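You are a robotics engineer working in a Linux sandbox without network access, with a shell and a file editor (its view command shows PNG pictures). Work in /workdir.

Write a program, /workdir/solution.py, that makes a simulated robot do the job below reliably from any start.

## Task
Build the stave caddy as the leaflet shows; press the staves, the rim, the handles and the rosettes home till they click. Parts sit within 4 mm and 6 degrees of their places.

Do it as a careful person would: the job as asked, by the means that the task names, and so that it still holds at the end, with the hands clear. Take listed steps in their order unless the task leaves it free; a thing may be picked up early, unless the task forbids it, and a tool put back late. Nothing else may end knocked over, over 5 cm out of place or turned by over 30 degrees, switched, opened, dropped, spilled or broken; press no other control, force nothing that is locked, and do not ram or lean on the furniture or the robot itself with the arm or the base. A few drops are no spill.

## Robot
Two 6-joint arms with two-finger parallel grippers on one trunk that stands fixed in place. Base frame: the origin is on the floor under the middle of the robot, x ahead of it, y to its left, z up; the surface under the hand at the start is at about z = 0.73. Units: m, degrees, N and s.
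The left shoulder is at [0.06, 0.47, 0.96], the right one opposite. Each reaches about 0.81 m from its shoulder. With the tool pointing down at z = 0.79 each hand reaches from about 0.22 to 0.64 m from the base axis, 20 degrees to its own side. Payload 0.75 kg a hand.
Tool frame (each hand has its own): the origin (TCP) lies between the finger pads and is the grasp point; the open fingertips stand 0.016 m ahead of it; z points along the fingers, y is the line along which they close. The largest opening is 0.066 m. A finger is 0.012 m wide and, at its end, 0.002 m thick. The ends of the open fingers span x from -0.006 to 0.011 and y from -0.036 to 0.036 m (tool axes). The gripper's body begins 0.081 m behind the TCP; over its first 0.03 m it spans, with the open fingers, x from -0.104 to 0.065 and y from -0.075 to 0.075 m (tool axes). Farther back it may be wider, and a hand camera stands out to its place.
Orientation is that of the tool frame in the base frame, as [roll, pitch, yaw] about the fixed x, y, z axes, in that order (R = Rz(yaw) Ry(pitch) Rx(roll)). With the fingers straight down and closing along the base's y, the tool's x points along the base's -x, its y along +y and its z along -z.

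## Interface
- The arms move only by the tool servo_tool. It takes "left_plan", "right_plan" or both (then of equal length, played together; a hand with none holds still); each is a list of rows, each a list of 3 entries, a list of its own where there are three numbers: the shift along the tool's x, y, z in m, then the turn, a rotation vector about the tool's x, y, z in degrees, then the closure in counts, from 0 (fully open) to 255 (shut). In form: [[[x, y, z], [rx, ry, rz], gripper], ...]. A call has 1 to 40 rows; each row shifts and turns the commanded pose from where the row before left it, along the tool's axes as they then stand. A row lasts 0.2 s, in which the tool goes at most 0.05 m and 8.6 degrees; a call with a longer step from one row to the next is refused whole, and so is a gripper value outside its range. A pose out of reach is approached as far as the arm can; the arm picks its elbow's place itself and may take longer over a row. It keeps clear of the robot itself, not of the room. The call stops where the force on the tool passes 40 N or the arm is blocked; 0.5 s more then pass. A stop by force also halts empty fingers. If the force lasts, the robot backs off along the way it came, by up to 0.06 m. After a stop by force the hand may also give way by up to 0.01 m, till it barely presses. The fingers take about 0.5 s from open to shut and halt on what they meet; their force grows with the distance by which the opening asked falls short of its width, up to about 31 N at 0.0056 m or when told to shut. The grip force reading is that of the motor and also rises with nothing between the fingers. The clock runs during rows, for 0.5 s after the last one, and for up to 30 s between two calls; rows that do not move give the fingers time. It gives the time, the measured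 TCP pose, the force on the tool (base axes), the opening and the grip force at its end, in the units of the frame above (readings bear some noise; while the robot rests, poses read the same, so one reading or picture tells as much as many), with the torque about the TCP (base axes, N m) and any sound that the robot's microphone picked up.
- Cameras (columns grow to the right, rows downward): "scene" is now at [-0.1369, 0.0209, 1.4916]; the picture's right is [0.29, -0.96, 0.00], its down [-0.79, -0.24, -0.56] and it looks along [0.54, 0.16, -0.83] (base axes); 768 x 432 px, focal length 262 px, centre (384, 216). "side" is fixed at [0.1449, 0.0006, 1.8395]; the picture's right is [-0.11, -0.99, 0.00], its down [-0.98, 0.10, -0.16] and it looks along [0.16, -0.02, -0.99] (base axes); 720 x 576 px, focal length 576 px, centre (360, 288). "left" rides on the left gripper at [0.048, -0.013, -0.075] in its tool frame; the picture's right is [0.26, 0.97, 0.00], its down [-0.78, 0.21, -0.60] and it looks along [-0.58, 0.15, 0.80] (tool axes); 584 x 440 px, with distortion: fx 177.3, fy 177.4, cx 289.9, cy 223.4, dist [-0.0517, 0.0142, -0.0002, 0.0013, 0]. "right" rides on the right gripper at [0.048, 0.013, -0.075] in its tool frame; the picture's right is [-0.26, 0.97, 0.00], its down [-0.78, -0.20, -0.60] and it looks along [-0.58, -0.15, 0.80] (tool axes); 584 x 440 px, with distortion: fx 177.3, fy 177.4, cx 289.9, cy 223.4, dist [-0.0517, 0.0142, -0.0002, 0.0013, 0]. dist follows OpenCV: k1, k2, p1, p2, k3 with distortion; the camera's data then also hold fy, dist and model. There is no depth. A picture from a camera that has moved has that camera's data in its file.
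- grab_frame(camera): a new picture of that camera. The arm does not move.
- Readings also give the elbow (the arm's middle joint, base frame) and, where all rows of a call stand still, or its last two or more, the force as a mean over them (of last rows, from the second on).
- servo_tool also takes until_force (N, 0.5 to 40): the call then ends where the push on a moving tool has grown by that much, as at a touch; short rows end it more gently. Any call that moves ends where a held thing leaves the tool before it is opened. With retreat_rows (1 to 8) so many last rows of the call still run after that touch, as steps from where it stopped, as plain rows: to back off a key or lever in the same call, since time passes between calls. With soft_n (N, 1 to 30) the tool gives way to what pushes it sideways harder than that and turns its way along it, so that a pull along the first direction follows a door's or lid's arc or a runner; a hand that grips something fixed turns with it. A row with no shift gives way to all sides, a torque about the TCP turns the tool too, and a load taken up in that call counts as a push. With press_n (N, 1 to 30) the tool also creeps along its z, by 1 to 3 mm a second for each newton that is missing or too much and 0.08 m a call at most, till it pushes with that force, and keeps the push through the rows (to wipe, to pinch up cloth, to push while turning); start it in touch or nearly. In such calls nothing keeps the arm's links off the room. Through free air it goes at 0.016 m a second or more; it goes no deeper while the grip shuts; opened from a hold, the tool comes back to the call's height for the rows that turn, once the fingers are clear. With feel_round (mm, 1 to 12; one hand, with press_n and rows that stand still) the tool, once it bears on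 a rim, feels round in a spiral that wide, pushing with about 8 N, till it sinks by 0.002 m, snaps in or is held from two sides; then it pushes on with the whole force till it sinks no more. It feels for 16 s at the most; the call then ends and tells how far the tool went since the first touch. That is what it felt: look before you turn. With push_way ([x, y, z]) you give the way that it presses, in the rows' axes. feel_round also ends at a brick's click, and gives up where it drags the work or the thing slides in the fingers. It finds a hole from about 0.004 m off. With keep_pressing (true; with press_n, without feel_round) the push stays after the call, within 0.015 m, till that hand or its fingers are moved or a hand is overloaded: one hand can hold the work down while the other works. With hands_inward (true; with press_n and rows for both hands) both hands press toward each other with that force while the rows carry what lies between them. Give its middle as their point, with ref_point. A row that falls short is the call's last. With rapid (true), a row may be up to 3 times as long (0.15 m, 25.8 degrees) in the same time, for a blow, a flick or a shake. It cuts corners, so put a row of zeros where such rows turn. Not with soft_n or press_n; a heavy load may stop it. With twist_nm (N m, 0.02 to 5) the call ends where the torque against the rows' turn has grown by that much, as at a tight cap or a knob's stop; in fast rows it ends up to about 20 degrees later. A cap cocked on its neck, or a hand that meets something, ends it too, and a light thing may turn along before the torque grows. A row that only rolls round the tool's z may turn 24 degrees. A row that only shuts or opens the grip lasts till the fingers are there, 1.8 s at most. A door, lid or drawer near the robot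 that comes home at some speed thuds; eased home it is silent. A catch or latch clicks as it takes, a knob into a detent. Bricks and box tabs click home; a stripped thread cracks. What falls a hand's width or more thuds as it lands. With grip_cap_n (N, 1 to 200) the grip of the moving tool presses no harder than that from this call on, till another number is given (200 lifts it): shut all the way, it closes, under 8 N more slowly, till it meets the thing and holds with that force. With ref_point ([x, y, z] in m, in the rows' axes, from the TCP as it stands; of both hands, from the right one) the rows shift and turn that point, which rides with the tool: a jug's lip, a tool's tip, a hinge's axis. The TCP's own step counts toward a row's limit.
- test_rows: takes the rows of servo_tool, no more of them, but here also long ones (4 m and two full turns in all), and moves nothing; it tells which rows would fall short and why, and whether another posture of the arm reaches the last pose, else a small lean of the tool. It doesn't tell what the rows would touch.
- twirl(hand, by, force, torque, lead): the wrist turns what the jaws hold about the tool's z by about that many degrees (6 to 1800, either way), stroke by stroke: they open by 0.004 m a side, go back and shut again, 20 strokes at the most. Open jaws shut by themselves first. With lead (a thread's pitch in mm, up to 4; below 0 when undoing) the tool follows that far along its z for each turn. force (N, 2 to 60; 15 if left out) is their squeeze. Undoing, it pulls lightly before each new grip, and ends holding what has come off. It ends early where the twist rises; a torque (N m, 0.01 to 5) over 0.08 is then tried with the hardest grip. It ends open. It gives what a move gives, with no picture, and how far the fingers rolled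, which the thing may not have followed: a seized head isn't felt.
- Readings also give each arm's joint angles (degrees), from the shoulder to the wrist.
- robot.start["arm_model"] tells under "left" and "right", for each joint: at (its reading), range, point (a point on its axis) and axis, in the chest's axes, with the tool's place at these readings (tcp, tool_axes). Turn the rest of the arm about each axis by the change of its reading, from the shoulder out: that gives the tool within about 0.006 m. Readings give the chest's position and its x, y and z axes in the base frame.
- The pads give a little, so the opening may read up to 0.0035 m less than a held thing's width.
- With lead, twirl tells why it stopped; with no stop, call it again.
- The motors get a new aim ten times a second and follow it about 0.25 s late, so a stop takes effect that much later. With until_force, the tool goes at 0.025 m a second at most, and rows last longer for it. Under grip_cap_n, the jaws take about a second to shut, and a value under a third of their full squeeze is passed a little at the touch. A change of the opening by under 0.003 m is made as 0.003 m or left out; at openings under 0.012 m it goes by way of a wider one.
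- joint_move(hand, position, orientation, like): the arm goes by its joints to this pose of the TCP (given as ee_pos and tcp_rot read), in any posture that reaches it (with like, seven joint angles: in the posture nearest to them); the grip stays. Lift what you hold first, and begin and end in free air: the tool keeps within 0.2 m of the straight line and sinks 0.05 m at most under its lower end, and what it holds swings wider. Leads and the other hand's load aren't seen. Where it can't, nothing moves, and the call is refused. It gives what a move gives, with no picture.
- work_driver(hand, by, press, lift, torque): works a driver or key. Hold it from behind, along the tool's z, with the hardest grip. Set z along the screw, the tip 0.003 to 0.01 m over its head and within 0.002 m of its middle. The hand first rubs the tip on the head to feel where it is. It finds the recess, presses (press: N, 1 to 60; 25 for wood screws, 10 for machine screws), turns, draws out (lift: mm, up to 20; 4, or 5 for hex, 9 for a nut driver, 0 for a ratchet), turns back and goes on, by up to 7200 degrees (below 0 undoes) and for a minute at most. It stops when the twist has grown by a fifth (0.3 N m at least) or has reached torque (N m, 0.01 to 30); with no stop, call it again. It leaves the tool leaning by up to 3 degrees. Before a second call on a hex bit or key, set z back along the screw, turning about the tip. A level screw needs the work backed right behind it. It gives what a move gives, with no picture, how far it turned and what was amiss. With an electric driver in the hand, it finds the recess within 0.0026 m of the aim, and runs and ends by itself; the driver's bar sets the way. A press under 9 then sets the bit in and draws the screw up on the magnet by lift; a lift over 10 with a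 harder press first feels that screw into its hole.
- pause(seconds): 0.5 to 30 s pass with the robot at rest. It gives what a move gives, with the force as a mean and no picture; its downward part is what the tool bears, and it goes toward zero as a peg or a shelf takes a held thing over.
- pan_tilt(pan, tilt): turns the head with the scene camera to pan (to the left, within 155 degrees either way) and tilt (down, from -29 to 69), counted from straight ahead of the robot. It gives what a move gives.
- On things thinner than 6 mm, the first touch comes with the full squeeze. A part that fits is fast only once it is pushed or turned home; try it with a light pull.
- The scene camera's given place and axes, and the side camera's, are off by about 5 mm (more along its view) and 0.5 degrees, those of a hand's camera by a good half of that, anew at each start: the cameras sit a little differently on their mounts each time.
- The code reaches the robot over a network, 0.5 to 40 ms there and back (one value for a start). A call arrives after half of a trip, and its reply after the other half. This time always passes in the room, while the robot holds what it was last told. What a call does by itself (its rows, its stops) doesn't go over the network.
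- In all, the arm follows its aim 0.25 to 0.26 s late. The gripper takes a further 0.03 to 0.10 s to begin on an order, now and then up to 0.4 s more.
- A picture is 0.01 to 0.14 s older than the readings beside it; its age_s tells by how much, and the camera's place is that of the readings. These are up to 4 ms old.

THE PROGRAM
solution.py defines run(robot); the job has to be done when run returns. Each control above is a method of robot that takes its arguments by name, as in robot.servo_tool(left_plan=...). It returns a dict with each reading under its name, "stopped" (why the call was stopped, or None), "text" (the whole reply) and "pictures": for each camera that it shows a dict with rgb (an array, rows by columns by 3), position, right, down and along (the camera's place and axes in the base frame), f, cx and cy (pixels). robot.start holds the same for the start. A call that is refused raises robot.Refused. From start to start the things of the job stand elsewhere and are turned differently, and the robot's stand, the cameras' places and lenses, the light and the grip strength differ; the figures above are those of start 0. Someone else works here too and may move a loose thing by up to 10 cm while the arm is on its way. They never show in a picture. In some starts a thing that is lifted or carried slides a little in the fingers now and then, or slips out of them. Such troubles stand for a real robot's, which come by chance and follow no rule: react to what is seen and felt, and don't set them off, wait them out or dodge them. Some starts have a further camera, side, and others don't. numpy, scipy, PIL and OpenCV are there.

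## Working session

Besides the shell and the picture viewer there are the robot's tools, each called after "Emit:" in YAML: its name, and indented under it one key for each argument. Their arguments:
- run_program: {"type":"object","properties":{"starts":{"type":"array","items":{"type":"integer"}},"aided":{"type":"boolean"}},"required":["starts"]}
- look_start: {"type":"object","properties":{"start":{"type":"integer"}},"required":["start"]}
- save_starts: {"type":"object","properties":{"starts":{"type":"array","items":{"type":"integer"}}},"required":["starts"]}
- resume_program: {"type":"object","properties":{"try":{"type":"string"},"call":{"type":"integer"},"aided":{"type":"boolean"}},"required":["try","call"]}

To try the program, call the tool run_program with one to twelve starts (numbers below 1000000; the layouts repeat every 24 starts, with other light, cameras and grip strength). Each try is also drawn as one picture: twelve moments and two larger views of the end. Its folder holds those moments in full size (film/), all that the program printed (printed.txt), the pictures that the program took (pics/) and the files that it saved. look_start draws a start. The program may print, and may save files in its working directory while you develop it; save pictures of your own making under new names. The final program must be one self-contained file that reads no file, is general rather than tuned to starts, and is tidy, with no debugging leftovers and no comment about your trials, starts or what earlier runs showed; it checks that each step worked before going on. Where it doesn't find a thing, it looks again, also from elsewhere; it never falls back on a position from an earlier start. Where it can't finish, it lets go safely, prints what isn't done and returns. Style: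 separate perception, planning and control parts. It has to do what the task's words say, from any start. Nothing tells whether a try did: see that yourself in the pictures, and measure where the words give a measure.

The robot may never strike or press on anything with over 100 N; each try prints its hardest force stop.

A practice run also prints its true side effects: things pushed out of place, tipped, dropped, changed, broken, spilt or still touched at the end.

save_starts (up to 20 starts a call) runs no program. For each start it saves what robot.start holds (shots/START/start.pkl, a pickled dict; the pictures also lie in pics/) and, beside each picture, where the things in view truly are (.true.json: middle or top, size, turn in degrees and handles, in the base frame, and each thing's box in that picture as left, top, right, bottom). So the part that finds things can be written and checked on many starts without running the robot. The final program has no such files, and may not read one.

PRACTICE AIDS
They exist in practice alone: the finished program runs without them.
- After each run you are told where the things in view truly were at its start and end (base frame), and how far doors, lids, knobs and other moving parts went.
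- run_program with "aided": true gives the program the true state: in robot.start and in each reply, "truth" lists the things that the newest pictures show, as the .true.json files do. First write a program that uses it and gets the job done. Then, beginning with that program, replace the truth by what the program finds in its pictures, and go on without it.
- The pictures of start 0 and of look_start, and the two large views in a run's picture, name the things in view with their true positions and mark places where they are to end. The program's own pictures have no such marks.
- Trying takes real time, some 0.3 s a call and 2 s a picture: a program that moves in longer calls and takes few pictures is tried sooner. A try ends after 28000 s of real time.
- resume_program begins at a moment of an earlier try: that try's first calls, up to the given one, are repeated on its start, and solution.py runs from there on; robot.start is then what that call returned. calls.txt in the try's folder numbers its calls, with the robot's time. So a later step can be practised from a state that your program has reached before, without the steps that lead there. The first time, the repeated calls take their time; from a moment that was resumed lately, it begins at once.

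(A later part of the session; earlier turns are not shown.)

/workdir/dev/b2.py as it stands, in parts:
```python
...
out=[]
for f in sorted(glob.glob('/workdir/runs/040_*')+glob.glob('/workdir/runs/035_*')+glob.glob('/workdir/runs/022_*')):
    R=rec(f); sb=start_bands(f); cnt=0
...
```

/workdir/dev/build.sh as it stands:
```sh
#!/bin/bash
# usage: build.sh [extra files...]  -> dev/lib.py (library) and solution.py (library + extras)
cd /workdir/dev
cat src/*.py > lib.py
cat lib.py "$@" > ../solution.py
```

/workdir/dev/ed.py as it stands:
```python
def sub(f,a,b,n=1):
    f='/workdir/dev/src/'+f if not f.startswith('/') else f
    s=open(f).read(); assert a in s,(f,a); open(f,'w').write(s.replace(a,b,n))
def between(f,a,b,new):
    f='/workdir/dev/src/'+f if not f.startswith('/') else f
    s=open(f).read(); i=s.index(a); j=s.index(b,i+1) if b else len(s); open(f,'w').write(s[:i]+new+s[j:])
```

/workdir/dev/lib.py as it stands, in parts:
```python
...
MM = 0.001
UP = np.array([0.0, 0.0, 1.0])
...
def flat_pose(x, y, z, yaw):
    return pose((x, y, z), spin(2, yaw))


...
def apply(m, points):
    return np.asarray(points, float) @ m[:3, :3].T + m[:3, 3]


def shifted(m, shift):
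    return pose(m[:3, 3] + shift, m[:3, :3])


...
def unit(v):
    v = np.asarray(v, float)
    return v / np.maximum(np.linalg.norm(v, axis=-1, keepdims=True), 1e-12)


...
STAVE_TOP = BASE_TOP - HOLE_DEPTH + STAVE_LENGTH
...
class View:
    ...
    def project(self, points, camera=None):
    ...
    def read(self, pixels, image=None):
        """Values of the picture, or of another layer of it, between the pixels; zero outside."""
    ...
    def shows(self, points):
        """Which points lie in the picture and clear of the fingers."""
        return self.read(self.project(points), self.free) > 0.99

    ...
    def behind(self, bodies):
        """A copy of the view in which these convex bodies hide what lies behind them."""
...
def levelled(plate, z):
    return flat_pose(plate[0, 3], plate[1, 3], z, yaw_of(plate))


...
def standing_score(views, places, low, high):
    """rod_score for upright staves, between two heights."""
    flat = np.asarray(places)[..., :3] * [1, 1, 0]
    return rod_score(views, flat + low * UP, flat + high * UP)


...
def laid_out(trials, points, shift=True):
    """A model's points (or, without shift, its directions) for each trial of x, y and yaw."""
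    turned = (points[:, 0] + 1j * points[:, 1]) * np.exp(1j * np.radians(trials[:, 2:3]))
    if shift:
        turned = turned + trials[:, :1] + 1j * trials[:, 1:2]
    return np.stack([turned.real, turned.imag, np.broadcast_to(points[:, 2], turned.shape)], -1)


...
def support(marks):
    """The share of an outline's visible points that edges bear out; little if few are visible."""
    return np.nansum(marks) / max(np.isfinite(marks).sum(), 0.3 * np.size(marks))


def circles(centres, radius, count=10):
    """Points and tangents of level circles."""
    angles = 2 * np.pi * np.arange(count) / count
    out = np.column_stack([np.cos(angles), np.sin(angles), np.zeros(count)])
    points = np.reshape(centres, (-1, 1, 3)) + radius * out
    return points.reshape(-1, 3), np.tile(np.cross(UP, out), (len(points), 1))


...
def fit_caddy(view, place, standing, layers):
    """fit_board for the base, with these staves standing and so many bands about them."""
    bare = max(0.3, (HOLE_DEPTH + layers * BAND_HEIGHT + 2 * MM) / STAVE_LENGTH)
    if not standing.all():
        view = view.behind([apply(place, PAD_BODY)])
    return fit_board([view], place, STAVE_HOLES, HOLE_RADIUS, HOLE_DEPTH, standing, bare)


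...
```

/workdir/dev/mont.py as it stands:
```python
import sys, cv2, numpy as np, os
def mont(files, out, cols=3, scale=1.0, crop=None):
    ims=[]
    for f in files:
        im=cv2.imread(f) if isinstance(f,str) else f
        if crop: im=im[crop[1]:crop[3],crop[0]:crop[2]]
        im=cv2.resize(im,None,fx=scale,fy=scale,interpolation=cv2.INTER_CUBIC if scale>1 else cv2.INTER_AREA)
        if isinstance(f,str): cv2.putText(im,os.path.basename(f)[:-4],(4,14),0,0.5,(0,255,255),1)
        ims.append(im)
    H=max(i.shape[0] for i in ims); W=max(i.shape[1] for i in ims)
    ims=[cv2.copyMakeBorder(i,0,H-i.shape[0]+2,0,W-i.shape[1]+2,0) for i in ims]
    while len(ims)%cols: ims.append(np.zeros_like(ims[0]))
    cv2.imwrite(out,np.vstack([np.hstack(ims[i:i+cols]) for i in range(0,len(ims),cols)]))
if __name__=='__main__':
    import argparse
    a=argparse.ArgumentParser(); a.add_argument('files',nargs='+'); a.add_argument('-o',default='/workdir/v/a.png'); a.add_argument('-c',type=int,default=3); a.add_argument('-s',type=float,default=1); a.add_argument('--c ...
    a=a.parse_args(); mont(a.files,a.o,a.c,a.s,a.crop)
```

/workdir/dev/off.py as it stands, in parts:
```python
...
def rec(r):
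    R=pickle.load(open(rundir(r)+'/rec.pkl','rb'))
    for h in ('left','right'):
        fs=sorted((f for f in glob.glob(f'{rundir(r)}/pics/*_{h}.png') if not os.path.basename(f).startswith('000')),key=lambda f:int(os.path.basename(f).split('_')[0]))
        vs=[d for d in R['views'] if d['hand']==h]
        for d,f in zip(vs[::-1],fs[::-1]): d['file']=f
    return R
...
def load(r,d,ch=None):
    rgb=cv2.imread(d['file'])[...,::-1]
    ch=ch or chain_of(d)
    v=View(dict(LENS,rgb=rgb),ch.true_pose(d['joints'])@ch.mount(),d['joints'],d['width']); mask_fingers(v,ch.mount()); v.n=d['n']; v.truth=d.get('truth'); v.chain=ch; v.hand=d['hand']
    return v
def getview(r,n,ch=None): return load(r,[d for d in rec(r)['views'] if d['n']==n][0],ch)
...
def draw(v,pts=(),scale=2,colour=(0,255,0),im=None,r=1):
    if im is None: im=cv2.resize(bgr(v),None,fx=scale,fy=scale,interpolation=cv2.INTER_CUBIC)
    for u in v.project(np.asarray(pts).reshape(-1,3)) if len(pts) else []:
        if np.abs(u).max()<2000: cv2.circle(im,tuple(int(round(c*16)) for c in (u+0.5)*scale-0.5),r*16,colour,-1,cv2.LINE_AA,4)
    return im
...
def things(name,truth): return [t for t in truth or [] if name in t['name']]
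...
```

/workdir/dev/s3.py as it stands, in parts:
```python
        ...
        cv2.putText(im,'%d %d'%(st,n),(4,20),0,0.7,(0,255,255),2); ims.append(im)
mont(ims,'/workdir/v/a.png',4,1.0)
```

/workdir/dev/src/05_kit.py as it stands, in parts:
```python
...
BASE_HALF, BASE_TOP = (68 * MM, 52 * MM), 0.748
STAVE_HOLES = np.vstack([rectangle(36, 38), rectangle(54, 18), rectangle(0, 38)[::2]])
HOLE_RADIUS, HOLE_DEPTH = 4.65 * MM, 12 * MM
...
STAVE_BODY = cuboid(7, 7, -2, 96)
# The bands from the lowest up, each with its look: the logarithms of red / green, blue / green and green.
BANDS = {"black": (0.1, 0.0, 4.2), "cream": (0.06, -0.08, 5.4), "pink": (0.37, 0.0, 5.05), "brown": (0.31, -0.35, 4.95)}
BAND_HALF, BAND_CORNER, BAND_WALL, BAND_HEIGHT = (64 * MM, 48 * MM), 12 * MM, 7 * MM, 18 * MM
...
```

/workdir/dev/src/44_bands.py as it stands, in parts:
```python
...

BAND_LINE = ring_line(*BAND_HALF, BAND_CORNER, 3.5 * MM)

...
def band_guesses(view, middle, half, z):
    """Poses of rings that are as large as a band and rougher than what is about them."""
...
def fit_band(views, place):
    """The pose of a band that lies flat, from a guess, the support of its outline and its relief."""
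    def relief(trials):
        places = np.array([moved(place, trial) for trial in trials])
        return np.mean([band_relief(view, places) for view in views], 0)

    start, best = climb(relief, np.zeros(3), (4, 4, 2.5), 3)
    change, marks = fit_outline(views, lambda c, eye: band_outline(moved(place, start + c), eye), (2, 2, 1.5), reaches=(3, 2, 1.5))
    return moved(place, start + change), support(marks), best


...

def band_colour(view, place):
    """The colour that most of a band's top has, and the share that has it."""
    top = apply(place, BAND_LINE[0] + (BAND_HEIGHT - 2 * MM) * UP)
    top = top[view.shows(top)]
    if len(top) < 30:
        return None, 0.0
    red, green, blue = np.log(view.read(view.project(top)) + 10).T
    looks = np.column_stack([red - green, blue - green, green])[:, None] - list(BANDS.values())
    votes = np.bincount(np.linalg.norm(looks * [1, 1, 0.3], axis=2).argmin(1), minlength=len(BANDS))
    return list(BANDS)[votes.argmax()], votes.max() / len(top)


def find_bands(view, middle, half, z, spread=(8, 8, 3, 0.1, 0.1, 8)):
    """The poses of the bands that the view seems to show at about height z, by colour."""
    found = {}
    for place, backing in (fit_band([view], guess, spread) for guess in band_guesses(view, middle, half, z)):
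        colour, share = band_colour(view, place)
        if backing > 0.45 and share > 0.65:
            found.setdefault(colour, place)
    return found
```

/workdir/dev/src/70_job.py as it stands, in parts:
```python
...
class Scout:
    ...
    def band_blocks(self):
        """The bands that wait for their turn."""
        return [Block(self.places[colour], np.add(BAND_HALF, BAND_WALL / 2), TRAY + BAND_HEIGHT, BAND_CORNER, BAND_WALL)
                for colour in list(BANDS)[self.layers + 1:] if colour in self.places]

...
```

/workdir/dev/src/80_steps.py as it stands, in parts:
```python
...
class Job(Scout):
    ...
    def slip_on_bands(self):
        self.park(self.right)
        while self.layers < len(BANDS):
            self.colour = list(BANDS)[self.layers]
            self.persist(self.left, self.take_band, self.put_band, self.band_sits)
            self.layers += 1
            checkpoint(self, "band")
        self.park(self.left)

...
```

```bash
cd /workdir/dev && python - <<'E'
from ed import *
between('44_bands.py','def band_colour(',None,'''def band_colour(view, place):
    """The colour that most of a band's top has, and the share of the top that shows it."""
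    top = apply(place, BAND_LINE[0] + (BAND_HEIGHT - 2 * MM) * UP)
    top = top[view.shows(top)]
    if len(top) < 30:
        return None, 0.0
    red, green, blue = ndimage.median_filter(view.read(view.project(top)) + 10, (7, 1), mode="wrap").T
    brown = (red > 1.5 * blue) & (red * blue < 1.17 * green ** 2)
    colours = np.select([brown, red + blue - 2 * green > 21, green < 140], ["brown", "pink", "black"], "cream")
    colour = max(BANDS, key=list(colours).count)
    return colour, (colours == colour).sum() / max(len(top), 0.6 * len(BAND_LINE[0]))


def find_bands(view, middle, half, z):
    """The poses of the bands that the view seems to show at height z, by colour."""
    found = {}
    for place, backing in sorted((fit_band([view], guess) for guess in band_guesses(view, middle, half, z)), key=lambda fit: -fit[1]):
        colour, share = band_colour(view, place)
        if backing > 0.47 and share > 0.65:
            found.setdefault(colour, place)
    return found
''')
sub('44_bands.py','''from a guess, the support of its outline and its relief."""''','''from a guess, and how well its outline and relief bear it out."""''')
sub('44_bands.py','support(marks), best\n','(support(marks) + best) / 2\n')
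between('05_kit.py','# The bands from the lowest up','BAND_HALF, BAND_CORNER','BANDS = ["black", "cream", "pink", "brown"]\n')
sub('70_job.py','list(BANDS)[self.layers + 1:]','BANDS[self.layers + 1:]')
sub('80_steps.py','list(BANDS)[self.layers]','BANDS[self.layers]')
E
./build.sh; cat > b4.py <<'E'
from off import *
from b1 import start_bands
out=[]
for f in sorted(glob.glob('/workdir/runs/04[012]_*')+glob.glob('/workdir/runs/03[5-9]_*')+glob.glob('/workdir/runs/022_*')):
    try: R=rec(f)
    except Exception: continue
    for d in R['views']:
        if d['hand']!='left' or 'file' not in d or 0.002<d['width']<0.012 or not d['truth'] or not d['offsets'].any(): continue
        b=things('base',d['truth'])
        if not b or d['n']<300 and f[-11:-8] in ('040','035','022'): continue
        b=b[0]; on=[t for t in things('band',d['truth']) if np.linalg.norm(np.subtract(t['centre'],b['centre'])[:2])<0.05]
        flat=[t for t in on if t['tilt']<4 and t['centre'][2]<BASE_TOP+len(on)*BAND_HEIGHT]
        v=load(f,d); g=flat_pose(*b['centre'][:2],BASE_TOP,b['yaw'])
        if v.shows(apply(g,BAND_LINE[0])).mean()<0.8 or np.linalg.norm(v.eye-g[:3,3])>0.3: continue
        fits=[fit_caddy(v,shifted(g,(x*MM,y*MM,0)),np.ones(10,bool),len(flat)) for x in (-7,0,7) for y in (-7,0,7)]
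        p,s,_=max(fits,key=lambda f:f[1])
        if s<0.5: print('nofit',f[-11:],d['n'],s); continue
        h=v.behind([STAVE_BODY+apply(p,q)-HOLE_DEPTH*UP for q in STAVE_HOLES])
        res=[]
        for k in (len(flat)-1,len(flat)):
            res.append('%s %s %.2f'%(BANDS[k],*band_colour(h,levelled(p,BASE_TOP+k*BAND_HEIGHT))) if 0<=k<4 else '-')
        print(f[-11:],d['n'],len(flat),len(on)-len(flat),'%.2f'%s,'lean%.0f'%np.degrees(np.arccos(unit(v.eye-p[:3,3])[2])),'| present',res[0],'| absent',res[1])
E
python b4.py > b4.txt; wc -l b4.txt; awk '{print}' b4.txt | cut -c1-110 | head -120
```

```text
122 b4.txt
/022_start9 465 0 0 0.84 lean14 | present - | absent black cream 0.49
/022_start9 520 0 1 0.82 lean13 | present - | absent black cream 0.36
035_start11 543 1 0 0.78 lean9 | present black black 0.56 | absent cream cream 0.37
035_start11 545 1 0 0.79 lean34 | present black black 0.71 | absent cream black 0.33
035_start11 547 1 0 0.84 lean25 | present black black 0.76 | absent cream black 0.47
035_start11 596 1 0 0.71 lean13 | present black black 0.83 | absent cream black 0.55
035_start11 598 1 0 0.51 lean34 | present black black 0.47 | absent cream black 0.28
nofit 035_start11 600 0.45037616382945667
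035_start11 645 1 0 0.72 lean13 | present black black 0.82 | absent cream black 0.56
nofit 035_start11 647 0.4624733664772727
035_start11 649 1 0 0.52 lean25 | present black black 0.62 | absent cream black 0.38
nofit /035_start5 52 0.18158594767252603
nofit /035_start5 64 0.1326464689694918
nofit /035_start5 84 0.1146466303530926
/035_start5 516 1 0 0.69 lean10 | present black black 0.56 | absent cream cream 0.60
/035_start5 518 1 0 0.60 lean34 | present black black 0.53 | absent cream black 0.19
nofit /035_start5 520 0.4383282054554332
nofit /035_start5 534 0.47404916936700997
nofit /035_start5 536 0.49318282387473367
nofit /035_start5 538 0.4868831981312145
nofit /035_start5 568 0.43394927978515624
nofit /035_start5 570 0.4402129433371804
nofit /035_start5 572 0.40690862482244317
nofit /035_start5 601 0.46368220936168325
/035_start5 603 3 0 0.54 lean34 | present pink pink 0.41 | absent brown cream 0.29
nofit /035_start5 605 0.41788725419477984
/035_start5 631 4 0 0.82 lean13 | present brown brown 1.00 | absent -
/035_start5 633 4 0 0.58 lean34 | present brown brown 0.50 | absent -
nofit /035_start5 635 0.4545087201879659
nofit /035_start6 52 0.11797452406449752
nofit /035_start6 71 0.11706510579810953
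nofit /035_start7 52 0.12427242452448065
nofit /035_start7 66 0.127994789267486
nofit /035_start8 52 0.1012383085308653
nofit /035_start8 69 0.10974068208174272
040_start12 446 1 0 0.83 lean33 | present black black 0.55 | absent cream cream 0.21
040_start12 448 1 0 0.54 lean35 | present black black 0.38 | absent cream None 0.00
040_start12 450 1 0 0.90 lean25 | present black black 0.78 | absent cream black 0.45
040_start12 480 2 0 0.70 lean33 | present cream cream 0.38 | absent pink None 0.00
040_start12 482 2 0 0.72 lean34 | present cream None 0.00 | absent pink None 0.00
nofit 040_start12 484 0.49772151600230824
040_start12 520 2 0 0.83 lean29 | present cream cream 0.76 | absent pink cream 0.64
040_start12 524 2 0 0.66 lean31 | present cream cream 0.58 | absent pink black 0.35
040_start12 529 2 0 0.71 lean33 | present cream cream 0.41 | absent pink None 0.00
040_start12 531 2 0 0.58 lean34 | present cream None 0.00 | absent pink None 0.00
040_start12 533 2 0 0.59 lean25 | present cream cream 0.63 | absent pink cream 0.33
040_start12 569 2 0 0.83 lean30 | present cream cream 0.78 | absent pink cream 0.64
040_start12 573 2 0 0.51 lean31 | present cream cream 0.58 | absent pink cream 0.45
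040_start12 578 2 0 0.66 lean33 | present cream cream 0.41 | absent pink None 0.00
040_start12 580 2 0 0.60 lean33 | present cream None 0.00 | absent pink None 0.00
040_start12 582 2 0 0.85 lean25 | present cream cream 0.63 | absent pink cream 0.53
040_start12 618 2 0 0.87 lean29 | present cream cream 0.74 | absent pink cream 0.64
040_start12 622 2 0 0.69 lean31 | present cream cream 0.49 | absent pink black 0.37
040_start12 627 2 0 0.66 lean32 | present cream cream 0.42 | absent pink None 0.00
040_start12 629 2 0 0.89 lean34 | present cream None 0.00 | absent pink None 0.00
040_start12 631 2 0 0.65 lean25 | present cream cream 0.69 | absent pink cream 0.54
040_start12 667 2 0 0.86 lean29 | present cream cream 0.77 | absent pink cream 0.63
040_start12 671 2 0 0.67 lean31 | present cream cream 0.44 | absent pink black 0.35
040_start12 676 2 0 0.59 lean33 | present cream cream 0.38 | absent pink cream 0.31
040_start12 678 2 0 0.85 lean34 | present cream None 0.00 | absent pink None 0.00
040_start12 680 2 0 0.74 lean25 | present cream cream 0.58 | absent pink cream 0.38
nofit 040_start13 468 0.2928233993387668
nofit 040_start13 470 0.4777983925559304
nofit 040_start13 472 0.31259984103116123
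nofit 040_start13 487 0.28515413457697086
nofit 040_start13 489 0.4496616710316051
nofit 040_start13 491 0.31222787336869673
nofit 040_start13 518 0.32516136169433596
nofit 040_start13 520 0.4611003528941761
nofit 040_start13 522 0.36425441395152697
nofit 040_start15 391 0.3819377552379261
040_start15 393 0 1 0.54 lean9 | present - | absent black black 0.42
nofit 040_start15 395 0.4902491136030717
040_start15 397 0 1 0.62 lean25 | present - | absent black cream 0.45
nofit 040_start19 404 0.37521768049760296
nofit 040_start19 406 0.47401192405007103
040_start19 408 1 0 0.55 lean26 | present black black 0.68 | absent cream black 0.33
nofit 040_start19 432 0.35713064020330254
nofit 040_start19 434 0.48589311079545455
nofit 040_start19 436 0.469715049050071
nofit 040_start19 469 0.3456229457148799
nofit 040_start19 471 0.4928193525834517
040_start19 473 2 0 0.86 lean25 | present cream cream 0.54 | absent pink cream 0.49
nofit 040_start19 518 0.3973248037874424
040_start19 520 3 0 0.56 lean35 | present pink None 0.00 | absent brown cream 0.38
nofit 040_start19 522 0.4217369079589844
nofit 040_start19 548 0.45189946620308574
040_start19 550 4 0 0.51 lean35 | present brown brown 0.24 | absent -
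040_start19 552 4 0 0.55 lean24 | present brown brown 0.41 | absent -
nofit 040_start20 476 0.266178408536044
040_start20 478 1 0 0.55 lean34 | present black black 0.51 | absent cream black 0.26
040_start20 480 1 0 0.79 lean25 | present black black 0.59 | absent cream black 0.35
nofit 040_start20 494 0.30247244401411577
nofit 040_start20 496 0.4734168659556996
040_start20 498 1 0 0.80 lean25 | present black black 0.62 | absent cream black 0.41
nofit 040_start20 554 0.2765636533638681
nofit 040_start20 556 0.46760676990855826
040_start20 558 2 0 0.67 lean25 | present cream cream 0.63 | absent pink cream 0.55
nofit 040_start20 586 0.37682330851652185
nofit 040_start20 588 0.42292938232421873
040_start20 590 3 0 0.52 lean25 | present pink pink 0.56 | absent brown cream 0.44
nofit 040_start20 614 0.3734060114080256
nofit 040_start20 616 0.4735565879128196
nofit 040_start20 618 0.4502539201216264
040_start21 435 1 0 0.71 lean10 | present black black 0.60 | absent cream black 0.38
nofit 040_start21 437 0.40169115933504973
040_start21 439 1 0 0.76 lean26 | present black black 0.73 | absent cream black 0.42
nofit 040_start21 472 0.46419133273038
nofit 040_start21 474 0.4143391002308239
nofit 040_start21 476 0.3880460565740412
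041_start21 449 0 1 0.61 lean10 | present - | absent black black 0.35
nofit 041_start21 451 0.40901780561967327
nofit 041_start21 453 0.3222947207364169
042_start21 449 1 0 0.82 lean10 | present black black 0.59 | absent cream black 0.38
042_start21 451 1 0 0.69 lean34 | present black black 0.50 | absent cream cream 0.24
042_start21 453 1 0 0.69 lean25 | present black black 0.72 | absent cream black 0.38
042_start21 491 2 0 0.78 lean9 | present cream cream 0.64 | absent pink cream 0.42
042_start21 493 2 0 0.64 lean35 | present cream cream 0.53 | absent pink cream 0.36
nofit 042_start21 495 0.323424634066495
nofit 042_start21 531 0.3403011287024262
```

```bash
cd /workdir/dev && cat > b4.py <<'E'
from off import *
out=[]
for f in sorted(glob.glob('/workdir/runs/04[012]_*')+glob.glob('/workdir/runs/03[5-9]_*')+glob.glob('/workdir/runs/022_*')):
    try: R=rec(f)
    except Exception: continue
    for d in R['views']:
        if d['hand']!='left' or 'file' not in d or 0.002<d['width']<0.012 or not d['truth'] or not d['offsets'].any(): continue
        b=things('base',d['truth'])
        if not b or d['n']<300: continue
        b=b[0]; on=[t for t in things('band',d['truth']) if np.linalg.norm(np.subtract(t['centre'],b['centre'])[:2])<0.05]
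        flat=[t for t in on if t['tilt']<4 and t['centre'][2]<BASE_TOP+len(on)*BAND_HEIGHT]
        v=load(f,d); g=flat_pose(*b['centre'][:2],BASE_TOP,b['yaw'])
        if v.shows(apply(g,BAND_LINE[0])).mean()<0.8 or np.linalg.norm(v.eye-g[:3,3])>0.3: continue
        tr=np.array([(g[0,3]+x*MM,g[1,3]+y*MM,b['yaw']+a) for x in range(-16,17,2) for y in range(-16,17,2) for a in (-3,0,3)])
        s=standing_score([v],laid_out(tr,STAVE_HOLES),BASE_TOP+max(len(flat),1)*BAND_HEIGHT,STAVE_TOP-3*MM).mean(1)
        fits=[fit_caddy(v,flat_pose(t[0],t[1],BASE_TOP,t[2]),np.ones(10,bool),len(flat)) for t in tr[np.argsort(-s)[:4]]]
        p,s,_=max(fits,key=lambda f:f[1])
        out.append(dict(f=f,n=d['n'],flat=len(flat),hung=len(on)-len(flat),p=p,s=s,e=(p-g)[:2,3]/MM))
pickle.dump(out,open('b4.pkl','wb'))
print(len(out),np.percentile([o['s'] for o in out],[0,10,50,90]))
E
python b4.py; cat > b5.py <<'E'
from off import *
out=pickle.load(open('b4.pkl','rb')); ims=[]
for o in out:
    if (o['f'][-11:],o['n']) not in [('040_start12',446),('040_start12',480),('040_start12',520),('040_start19',518),('040_start19',548),('040_start20',476),('040_start20',586),('040_start21',435),('042_start21',491),('/035_start5',603),('040_start15',393),('040_start13',468)]: continue
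    v=getview(o['f'],o['n']); p=o['p']; k=max(o['flat']-1,0)
    h=v.behind([STAVE_BODY+apply(p,q)-HOLE_DEPTH*UP for q in STAVE_HOLES])
    top=apply(levelled(p,BASE_TOP+k*BAND_HEIGHT),BAND_LINE[0]+0.016*UP)
    im=draw(v,top[h.shows(top)],2); u=(v.project(p[:3,3]+0.04*UP)*2).astype(int)
    im=cv2.copyMakeBorder(im,200,200,200,200,0)[u[1]+30:u[1]+370,u[0]+20:u[0]+380].copy()
    cv2.putText(im,'%s %d %.2f'%(o['f'][-7:],o['n'],o['s']),(5,15),0,0.5,(0,255,255)); ims.append(im)
cv2.imwrite('/workdir/v/a.png',np.vstack([np.hstack(ims[i:i+4]) for i in range(0,len(ims)-3,4)]))
E
python b5.py
```

```text
113 [0.61 0.75 0.84 0.91]
```

View /workdir/v/a.png

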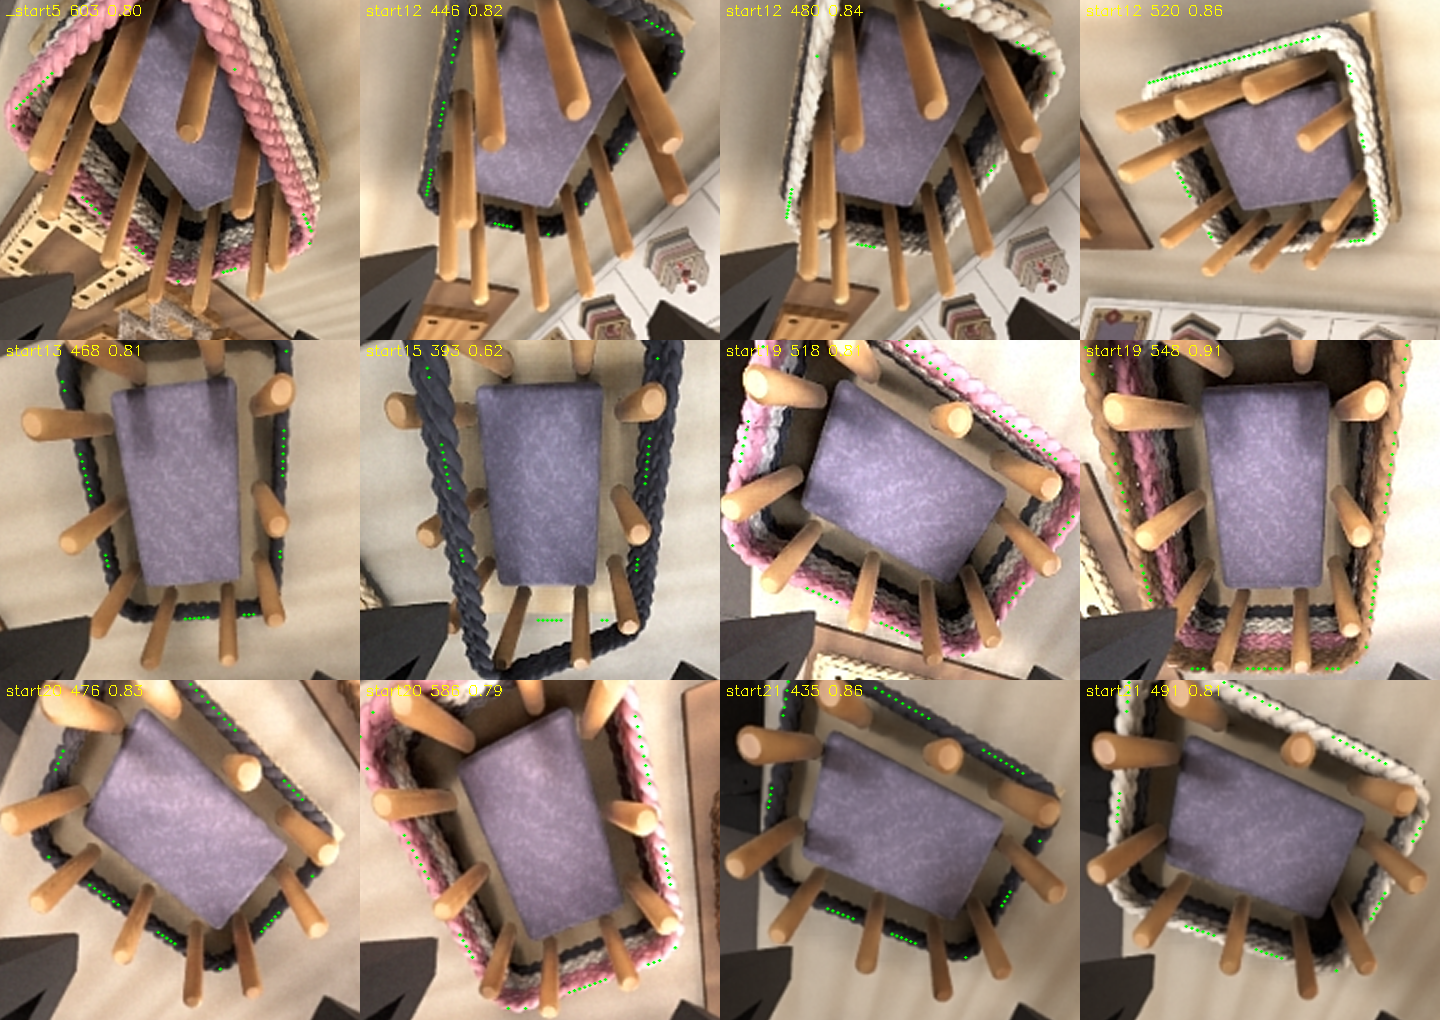

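```bash
cd /workdir/dev && python - <<'E'
from ed import *
between('44_bands.py','def band_colour(','def find_bands(','''def band_colours(view, place):
    """The colour that the view shows at each point along a band's top; none where it is hidden."""
    top = apply(place, BAND_LINE[0] + (BAND_HEIGHT - 3 * MM) * UP)
    shown = view.shows(top)
    red, green, blue = view.read(view.project(top), cv2.GaussianBlur(view.rgb + 10, (0, 0), 1)).T
    brown = (red > 1.5 * blue) & (red * blue < 1.17 * green ** 2)
    return np.select([~shown, brown, red + blue - 2 * green > 21, green < 125], ["", "brown", "pink", "black"], "cream")


def colour_share(colours, colour):
    return np.sum(colours == colour) / max(np.sum(colours != ""), 0.3 * len(colours))


''')
between('44_bands.py','        colour, share = band_colour(view, place)','    return found','''        colours = band_colours(view, place)
        for colour in BANDS:
            if backing > 0.47 and colour_share(colours, colour) > 0.6:
                found.setdefault(colour, place)
''')
E
./build.sh; cat > b6.py <<'E'
from off import *
out=pickle.load(open('b4.pkl','rb')); ims=[]
ROD=np.vstack([circles(np.array([0,0,z]),5.2*MM,8)[0] for z in (0,STAVE_TOP-BASE_TOP)])
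wall=np.round(np.degrees(np.arctan2(BAND_LINE[1][:,1],BAND_LINE[1][:,0]))/90-0.1).astype(int)%4
for o in out:
    v=getview(o['f'],o['n']); p=o['p']
    lean=np.degrees(np.arccos(unit(v.eye-p[:3,3])[2]))
    if v.width>0.012 and (lean<20 or o['f'][-2:]=='12'):
        h=v.behind([ROD+apply(p,q) for q in STAVE_HOLES]); res=[]
        for k in (o['flat']-1,o['flat']):
            if 0<=k<4:
                c=band_colours(h,levelled(p,BASE_TOP+k*BAND_HEIGHT))
                res.append('%5s %.2f '%(BANDS[k],colour_share(c,BANDS[k]))+' '.join('%d/%d'%((c[wall==w]==BANDS[k]).sum(),(c[wall==w]!='').sum()) for w in range(4)))
            else: res.append('-')
        print(o['f'][-11:],o['n'],o['flat'],o['hung'],'lean%.0f'%lean,'| present',res[0],'| absent',res[1])
E
python b6.py | cut -c1-150
```

```text
/022_start9 465 0 0 lean14 | present - | absent black 0.00 0/37 0/19 0/21 0/12
/022_start9 520 0 1 lean13 | present - | absent black 0.32 1/37 15/15 0/22 12/13
035_start11 543 1 0 lean9 | present black 0.99 35/35 17/17 21/21 11/12 | absent cream 0.80 29/37 7/17 21/21 17/17
035_start11 596 1 0 lean13 | present black 0.94 34/37 17/17 20/22 11/11 | absent cream 0.46 7/37 1/20 22/22 13/15
035_start11 645 1 0 lean13 | present black 0.91 33/37 18/18 20/22 11/13 | absent cream 0.44 6/37 1/19 21/21 12/14
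/035_start5 516 1 0 lean10 | present black 1.00 23/23 17/17 23/23 17/17 | absent cream 0.98 25/25 18/20 23/23 16/16
/035_start5 534 1 0 lean14 | present black 1.00 37/37 20/20 19/19 14/14 | absent cream 0.47 2/37 8/24 21/21 14/14
/035_start5 568 2 0 lean14 | present cream 0.96 37/37 24/24 21/21 11/15 | absent  pink 0.00 0/37 0/28 0/21 0/17
/035_start5 601 3 0 lean14 | present  pink 1.00 37/37 28/28 21/21 17/17 | absent brown 0.05 0/37 0/28 5/23 0/20
/035_start5 631 4 0 lean13 | present brown 1.00 37/37 28/28 24/24 19/19 | absent -
040_start12 446 1 0 lean33 | present black 1.00 17/17 28/28 37/37 11/11 | absent cream 0.41 17/17 1/20 4/37 14/14
040_start12 448 1 0 lean34 | present black 1.00 15/15 27/27 37/37 10/10 | absent cream 0.44 16/16 1/19 3/26 12/12
040_start12 450 1 0 lean25 | present black 0.99 16/16 28/28 37/37 11/12 | absent cream 0.34 16/16 2/28 2/37 11/11
040_start12 480 2 0 lean33 | present cream 0.98 15/17 19/19 37/37 13/13 | absent  pink 0.00 0/17 0/16 0/29 0/14
040_start12 482 2 0 lean34 | present cream 1.00 17/17 20/20 28/28 12/12 | absent  pink 0.00 0/16 0/16 0/19 0/12
040_start12 484 2 0 lean25 | present cream 1.00 15/15 28/28 37/37 11/11 | absent  pink 0.00 0/21 0/28 0/28 0/13
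040_start12 520 2 0 lean29 | present cream 0.98 14/16 19/19 37/37 14/14 | absent  pink 0.00 0/16 0/18 0/37 0/14
040_start12 524 2 0 lean31 | present cream 0.82 4/19 28/28 23/23 13/13 | absent  pink 0.00 0/19 0/27 0/22 0/14
040_start12 529 2 0 lean33 | present cream 0.98 14/16 21/21 37/37 14/14 | absent  pink 0.00 0/17 0/17 0/35 0/14
040_start12 531 2 0 lean34 | present cream 0.91 11/18 19/19 29/29 13/13 | absent  pink 0.00 0/17 0/16 0/21 0/12
040_start12 533 2 0 lean25 | present cream 1.00 15/15 28/28 37/37 13/13 | absent  pink 0.00 0/22 0/28 0/30 0/13
040_start12 569 2 0 lean30 | present cream 1.00 16/16 19/19 37/37 14/14 | absent  pink 0.00 0/15 0/19 0/37 0/14
040_start12 573 2 0 lean31 | present cream 0.79 2/18 28/28 23/23 11/12 | absent  pink 0.00 0/20 0/27 0/23 0/12
040_start12 578 2 0 lean33 | present cream 0.95 15/18 20/20 37/37 12/13 | absent  pink 0.00 0/17 0/17 0/36 0/15
040_start12 580 2 0 lean33 | present cream 0.94 12/17 19/19 30/30 12/12 | absent  pink 0.00 0/17 0/16 0/20 0/12
040_start12 582 2 0 lean25 | present cream 0.99 16/17 28/28 37/37 12/12 | absent  pink 0.00 0/21 0/28 0/28 0/13
040_start12 618 2 0 lean29 | present cream 0.99 15/16 19/19 37/37 14/14 | absent  pink 0.00 0/15 0/19 0/37 0/14
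040_start12 622 2 0 lean31 | present cream 0.81 2/17 28/28 23/23 12/12 | absent  pink 0.00 0/20 0/27 0/23 0/15
040_start12 627 2 0 lean32 | present cream 0.97 14/17 20/20 37/37 12/12 | absent  pink 0.00 0/18 0/17 0/35 0/14
040_start12 629 2 0 lean34 | present cream 0.94 13/17 20/20 29/29 11/12 | absent  pink 0.00 0/17 0/16 0/20 0/11
040_start12 631 2 0 lean25 | present cream 0.99 15/16 28/28 37/37 12/12 | absent  pink 0.00 0/21 0/28 0/28 0/12
040_start12 667 2 0 lean29 | present cream 0.99 15/16 19/19 37/37 14/14 | absent  pink 0.00 0/17 0/18 0/37 0/14
040_start12 671 2 0 lean31 | present cream 0.80 3/18 28/28 23/24 12/12 | absent  pink 0.00 0/19 0/27 0/22 0/13
040_start12 676 2 0 lean32 | present cream 0.98 15/17 21/21 37/37 13/13 | absent  pink 0.00 0/17 0/17 0/36 0/15
040_start12 678 2 0 lean34 | present cream 0.96 14/17 20/20 29/29 12/12 | absent  pink 0.00 0/17 0/16 0/21 0/12
040_start12 680 2 0 lean25 | present cream 1.00 17/17 28/28 37/37 13/13 | absent  pink 0.00 0/22 0/28 0/28 0/12
040_start13 468 1 0 lean10 | present black 1.00 22/22 15/15 21/21 16/16 | absent cream 0.91 26/26 10/17 21/21 17/17
040_start13 487 1 0 lean15 | present black 1.00 37/37 17/17 21/21 14/14 | absent cream 0.42 3/37 0/19 22/22 13/13
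040_start13 518 1 1 lean14 | present black 0.57 1/37 14/14 21/22 13/13 | absent cream 0.92 37/37 9/15 23/23 13/14
040_start15 391 0 1 lean15 | present - | absent black 0.48 37/37 5/17 0/22 0/11
040_start15 393 0 1 lean10 | present - | absent black 0.63 21/21 5/16 21/21 0/17
040_start19 404 1 0 lean10 | present black 1.00 26/26 15/15 21/21 15/15 | absent cream 0.66 1/29 17/17 21/21 15/15
040_start19 432 1 0 lean9 | present black 1.00 30/30 17/17 22/22 13/13 | absent cream 0.61 3/37 15/17 23/23 16/16
040_start19 469 2 0 lean10 | present cream 1.00 37/37 17/17 22/22 15/15 | absent  pink 0.00 0/37 0/17 0/22 0/18
040_start19 518 3 0 lean9 | present  pink 0.99 36/37 17/17 22/22 16/16 | absent brown 0.04 0/35 0/23 4/21 0/20
040_start19 548 4 0 lean9 | present brown 0.97 35/37 28/28 20/20 17/18 | absent -
040_start20 476 1 0 lean10 | present black 1.00 23/23 14/14 35/35 17/17 | absent cream 0.89 22/22 16/16 27/37 17/17
040_start20 494 1 0 lean9 | present black 0.93 21/21 15/15 29/35 17/17 | absent cream 1.00 21/21 16/16 37/37 16/16
040_start20 554 2 0 lean10 | present cream 1.00 20/20 16/16 37/37 16/16 | absent  pink 0.00 0/20 0/15 0/37 0/15
040_start20 586 3 0 lean6 | present  pink 0.84 21/21 17/18 16/25 12/15 | absent brown 0.01 0/26 0/20 0/35 1/19
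040_start20 614 4 0 lean10 | present brown 1.00 23/23 20/20 34/34 24/24 | absent -
040_start21 435 1 0 lean10 | present black 1.00 21/21 12/12 35/35 16/16 | absent cream 0.39 22/22 5/16 3/37 6/17
040_start21 472 1 1 lean9 | present black 0.62 21/21 7/13 24/33 0/17 | absent cream 0.62 17/22 4/17 20/37 17/17
041_start21 449 0 1 lean10 | present - | absent black 0.67 4/22 12/14 27/37 17/17
042_start21 449 1 0 lean10 | present black 1.00 21/21 13/13 37/37 17/17 | absent cream 0.39 23/23 6/16 1/37 6/17
042_start21 491 2 0 lean9 | present cream 1.00 22/22 15/15 37/37 16/16 | absent  pink 0.00 0/22 0/15 0/37 0/16
042_start21 531 2 1 lean10 | present cream 0.30 5/21 0/16 19/26 0/16 | absent  pink 0.67 8/21 17/17 15/31 18/18
```

```bash
cd /workdir/dev && python - <<'E'
from ed import *
sub('44_bands.py','''def band_colours(view, place):
    """The colour that the view shows at each point along a band's top; none where it is hidden."""
    top = apply(place, BAND_LINE[0] + (BAND_HEIGHT - 3 * MM) * UP)
    shown = view.shows(top)
    red, green, blue = view.read(view.project(top),''','''def band_colours(view, place, height):
    """The colour that the view shows at each point round a band, so high up its wall; none where it is hidden."""
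    line = apply(place, BAND_LINE[0] + height * UP)
    shown = view.shows(line)
    red, green, blue = view.read(view.project(line),''')
sub('44_bands.py','band_colours(view, place)\n','band_colours(view, place, 15 * MM)\n')
E
./build.sh; for h in 4 7; do sed "s/BASE_TOP+k\*BAND_HEIGHT))/BASE_TOP+k*BAND_HEIGHT),$h*MM)/; s/or o\['f'\]\[-2:\]=='12'/or o['f'][-2:]=='12' and o['n']<540/" b6.py > b7.py; python b7.py | grep -E "absent cream|present cream|present brown|present  pink| 1 lean" | cut -c1-150; echo; done
```

```text
/022_start9 520 0 1 lean13 | present - | absent black 0.24 1/37 15/15 0/22 5/12
035_start11 543 1 0 lean9 | present black 0.86 33/33 17/17 12/21 9/12 | absent cream 0.02 1/37 1/17 0/21 0/15
035_start11 596 1 0 lean13 | present black 0.74 33/37 17/17 5/22 10/12 | absent cream 0.13 3/37 0/17 1/22 8/13
035_start11 645 1 0 lean13 | present black 0.74 34/37 16/16 4/21 10/12 | absent cream 0.16 4/37 0/17 1/22 9/13
/035_start5 516 1 0 lean10 | present black 0.97 20/20 16/16 22/23 14/15 | absent cream 0.03 1/23 0/18 1/23 0/15
/035_start5 534 1 0 lean14 | present black 0.98 37/37 20/20 19/20 10/11 | absent cream 0.02 1/37 0/21 1/20 0/13
/035_start5 568 2 0 lean14 | present cream 0.68 37/37 21/21 5/21 0/13 | absent  pink 0.00 0/37 0/25 0/20 0/15
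/035_start5 601 3 0 lean14 | present  pink 1.00 37/37 23/23 22/22 15/15 | absent brown 0.00 0/37 0/28 0/21 0/17
/035_start5 631 4 0 lean13 | present brown 1.00 37/37 24/24 22/22 17/17 | absent -
040_start12 446 1 0 lean33 | present black 0.96 15/17 28/28 37/37 9/11 | absent cream 0.33 17/17 0/23 1/37 11/11
040_start12 448 1 0 lean34 | present black 1.00 15/15 26/26 35/35 9/9 | absent cream 0.33 16/16 0/23 1/36 11/11
040_start12 450 1 0 lean25 | present black 0.96 16/16 28/28 37/37 9/13 | absent cream 0.33 18/18 0/28 1/37 12/12
040_start12 480 2 0 lean33 | present cream 0.73 4/16 25/25 37/37 0/12 | absent  pink 0.00 0/17 0/18 0/37 0/13
040_start12 482 2 0 lean34 | present cream 0.74 5/18 24/24 37/37 1/11 | absent  pink 0.00 0/19 0/16 0/23 0/12
040_start12 484 2 0 lean25 | present cream 0.77 7/16 28/28 37/37 0/12 | absent  pink 0.00 0/17 0/28 0/34 0/13
040_start12 520 2 0 lean29 | present cream 0.70 5/17 20/20 37/37 0/14 | absent  pink 0.00 0/16 0/19 0/37 0/14
040_start12 524 2 0 lean31 | present cream 0.58 0/19 28/28 18/24 2/12 | absent  pink 0.00 0/19 0/28 0/23 0/12
040_start12 529 2 0 lean33 | present cream 0.73 4/17 23/23 37/37 0/11 | absent  pink 0.00 0/17 0/18 0/37 0/14
040_start12 531 2 0 lean34 | present cream 0.72 5/18 22/22 36/36 0/11 | absent  pink 0.00 0/17 0/17 0/24 0/12
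040_start12 533 2 0 lean25 | present cream 0.81 10/16 28/28 37/37 0/12 | absent  pink 0.00 0/16 0/28 0/35 0/12
040_start13 468 1 0 lean10 | present black 0.99 21/21 16/16 20/21 16/16 | absent cream 0.27 1/24 1/17 4/21 15/15
040_start13 487 1 0 lean15 | present black 0.98 37/37 16/16 21/22 14/15 | absent cream 0.18 0/37 0/18 12/22 5/15
040_start13 518 1 1 lean14 | present black 0.52 0/37 14/14 20/22 11/13 | absent cream 0.63 37/37 0/14 17/23 1/13
040_start15 391 0 1 lean15 | present - | absent black 0.43 37/37 1/17 0/21 0/13
040_start15 393 0 1 lean10 | present - | absent black 0.53 20/20 0/16 19/20 0/17
040_start19 404 1 0 lean10 | present black 1.00 24/24 16/16 21/21 15/15 | absent cream 0.46 0/27 1/16 21/21 14/15
040_start19 432 1 0 lean9 | present black 1.00 28/28 17/17 22/22 14/14 | absent cream 0.31 1/33 3/17 21/21 2/15
040_start19 469 2 0 lean10 | present cream 0.94 34/34 17/17 21/22 11/15 | absent  pink 0.00 0/37 0/17 0/22 0/17
040_start19 518 3 0 lean9 | present  pink 1.00 37/37 17/17 22/22 16/16 | absent brown 0.00 0/37 0/19 0/22 0/17
040_start19 548 4 0 lean9 | present brown 0.95 30/30 19/24 20/20 18/18 | absent -
040_start20 476 1 0 lean10 | present black 0.94 18/23 13/13 32/32 17/17 | absent cream 0.33 12/23 14/14 3/36 1/17
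040_start20 494 1 0 lean9 | present black 0.95 20/21 11/12 29/31 16/16 | absent cream 0.47 12/21 8/13 13/36 7/16
040_start20 554 2 0 lean10 | present cream 0.92 20/21 10/16 37/37 16/16 | absent  pink 0.00 0/20 0/16 0/37 0/15
040_start20 586 3 0 lean6 | present  pink 1.00 21/21 17/17 24/24 17/17 | absent brown 0.00 0/22 0/18 0/28 0/15
040_start20 614 4 0 lean10 | present brown 1.00 23/23 18/18 36/36 19/19 | absent -
040_start21 435 1 0 lean10 | present black 0.99 22/22 13/14 33/33 16/16 | absent cream 0.20 11/22 0/14 1/37 6/17
040_start21 472 1 1 lean9 | present black 0.77 21/21 13/14 29/31 1/17 | absent cream 0.58 15/22 5/15 15/36 17/17
041_start21 449 0 1 lean10 | present - | absent black 0.56 3/22 11/11 16/34 17/17
042_start21 449 1 0 lean10 | present black 0.99 21/21 13/14 34/34 16/16 | absent cream 0.27 22/22 0/15 0/37 2/16
042_start21 491 2 0 lean9 | present cream 0.51 0/21 8/14 35/35 1/16 | absent  pink 0.00 0/21 0/15 0/37 0/16
042_start21 531 2 1 lean10 | present cream 0.38 0/21 9/16 20/23 0/16 | absent  pink 0.53 1/22 15/15 10/27 17/17

/022_start9 520 0 1 lean13 | present - | absent black 0.29 1/37 15/15 0/21 9/13
035_start11 543 1 0 lean9 | present black 0.92 34/34 17/17 18/22 11/14 | absent cream 0.12 3/37 3/17 2/22 3/15
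035_start11 596 1 0 lean13 | present black 0.77 33/37 17/17 6/22 11/11 | absent cream 0.30 6/37 0/18 9/22 12/14
035_start11 645 1 0 lean13 | present black 0.81 33/37 16/16 10/21 11/12 | absent cream 0.26 5/37 0/18 7/21 11/13
/035_start5 516 1 0 lean10 | present black 1.00 20/20 16/16 23/23 17/17 | absent cream 0.19 1/24 2/18 1/23 11/16
/035_start5 534 1 0 lean14 | present black 0.99 37/37 19/19 19/19 12/13 | absent cream 0.12 1/37 0/22 8/21 2/12
/035_start5 568 2 0 lean14 | present cream 0.76 37/37 21/21 11/20 1/14 | absent  pink 0.00 0/37 0/27 0/22 0/17
/035_start5 601 3 0 lean14 | present  pink 1.00 37/37 23/23 21/21 17/17 | absent brown 0.00 0/37 0/28 0/21 0/17
/035_start5 631 4 0 lean13 | present brown 1.00 37/37 26/26 23/23 17/17 | absent -
040_start12 446 1 0 lean33 | present black 0.98 16/17 28/28 37/37 10/11 | absent cream 0.34 17/17 0/22 2/37 11/11
040_start12 448 1 0 lean34 | present black 0.96 17/19 27/27 35/35 9/11 | absent cream 0.35 17/17 0/22 1/34 11/11
040_start12 450 1 0 lean25 | present black 0.97 17/17 28/28 37/37 9/12 | absent cream 0.33 18/18 0/28 1/37 12/12
040_start12 480 2 0 lean33 | present cream 0.72 4/17 24/24 37/37 0/12 | absent  pink 0.00 0/17 0/18 0/35 0/13
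040_start12 482 2 0 lean34 | present cream 0.73 5/16 21/21 37/37 0/12 | absent  pink 0.00 0/17 0/16 0/23 0/13
040_start12 484 2 0 lean25 | present cream 0.83 12/16 28/28 37/37 0/12 | absent  pink 0.00 0/17 0/28 0/33 0/13
040_start12 520 2 0 lean29 | present cream 0.74 7/15 20/20 37/37 0/14 | absent  pink 0.00 0/16 0/18 0/37 0/14
040_start12 524 2 0 lean31 | present cream 0.65 0/18 28/28 24/25 2/12 | absent  pink 0.00 0/19 0/28 0/21 0/12
040_start12 529 2 0 lean33 | present cream 0.75 5/16 23/23 37/37 0/11 | absent  pink 0.00 0/17 0/18 0/37 0/15
040_start12 531 2 0 lean34 | present cream 0.72 5/17 21/21 37/37 0/13 | absent  pink 0.00 0/19 0/17 0/23 0/13
040_start12 533 2 0 lean25 | present cream 0.86 12/15 28/28 37/37 2/12 | absent  pink 0.00 0/18 0/28 0/33 0/13
040_start13 468 1 0 lean10 | present black 1.00 20/20 15/15 22/22 15/15 | absent cream 0.50 4/25 1/17 18/21 17/17
040_start13 487 1 0 lean15 | present black 0.97 37/37 17/17 22/22 12/15 | absent cream 0.34 0/37 0/18 22/22 9/13
040_start13 518 1 1 lean14 | present black 0.54 0/37 14/14 20/23 13/13 | absent cream 0.73 37/37 0/15 22/22 4/12
040_start15 391 0 1 lean15 | present - | absent black 0.43 37/37 1/17 0/22 0/12
040_start15 393 0 1 lean10 | present - | absent black 0.58 20/20 1/15 20/21 0/15
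040_start19 404 1 0 lean10 | present black 1.00 24/24 16/16 21/21 15/15 | absent cream 0.49 1/29 3/16 21/21 15/15
040_start19 432 1 0 lean9 | present black 1.00 29/29 17/17 22/22 14/14 | absent cream 0.60 1/34 15/17 22/22 15/15
040_start19 469 2 0 lean10 | present cream 0.97 35/35 17/17 21/21 12/15 | absent  pink 0.00 0/37 0/17 0/22 0/16
040_start19 518 3 0 lean9 | present  pink 1.00 37/37 17/17 22/22 16/16 | absent brown 0.01 0/37 0/19 1/22 0/17
040_start19 548 4 0 lean9 | present brown 0.99 32/32 24/25 19/19 18/18 | absent -
040_start20 476 1 0 lean10 | present black 1.00 23/23 12/12 34/34 17/17 | absent cream 0.58 22/22 14/14 6/36 10/17
040_start20 494 1 0 lean9 | present black 0.91 21/21 12/12 25/32 16/16 | absent cream 0.81 21/21 16/16 19/36 16/16
040_start20 554 2 0 lean10 | present cream 0.97 21/21 12/15 37/37 16/16 | absent  pink 0.00 0/21 0/16 0/37 0/15
040_start20 586 3 0 lean6 | present  pink 0.99 21/21 18/18 25/25 16/17 | absent brown 0.00 0/23 0/18 0/30 0/16
040_start20 614 4 0 lean10 | present brown 1.00 23/23 17/17 35/35 20/20 | absent -
040_start21 435 1 0 lean10 | present black 0.99 22/22 12/13 33/33 17/17 | absent cream 0.37 22/22 1/14 1/37 9/17
040_start21 472 1 1 lean9 | present black 0.76 21/22 13/13 28/31 1/17 | absent cream 0.65 20/22 5/14 16/36 17/17
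041_start21 449 0 1 lean10 | present - | absent black 0.68 12/22 12/13 18/35 17/17
042_start21 449 1 0 lean10 | present black 1.00 23/23 13/13 35/35 17/17 | absent cream 0.33 21/21 1/15 1/37 7/17
042_start21 491 2 0 lean9 | present cream 0.60 0/21 11/14 36/36 5/16 | absent  pink 0.00 0/21 0/16 0/37 0/16
042_start21 531 2 1 lean10 | present cream 0.35 0/21 9/16 18/24 0/16 | absent  pink 0.57 2/21 16/16 11/27 17/17
```

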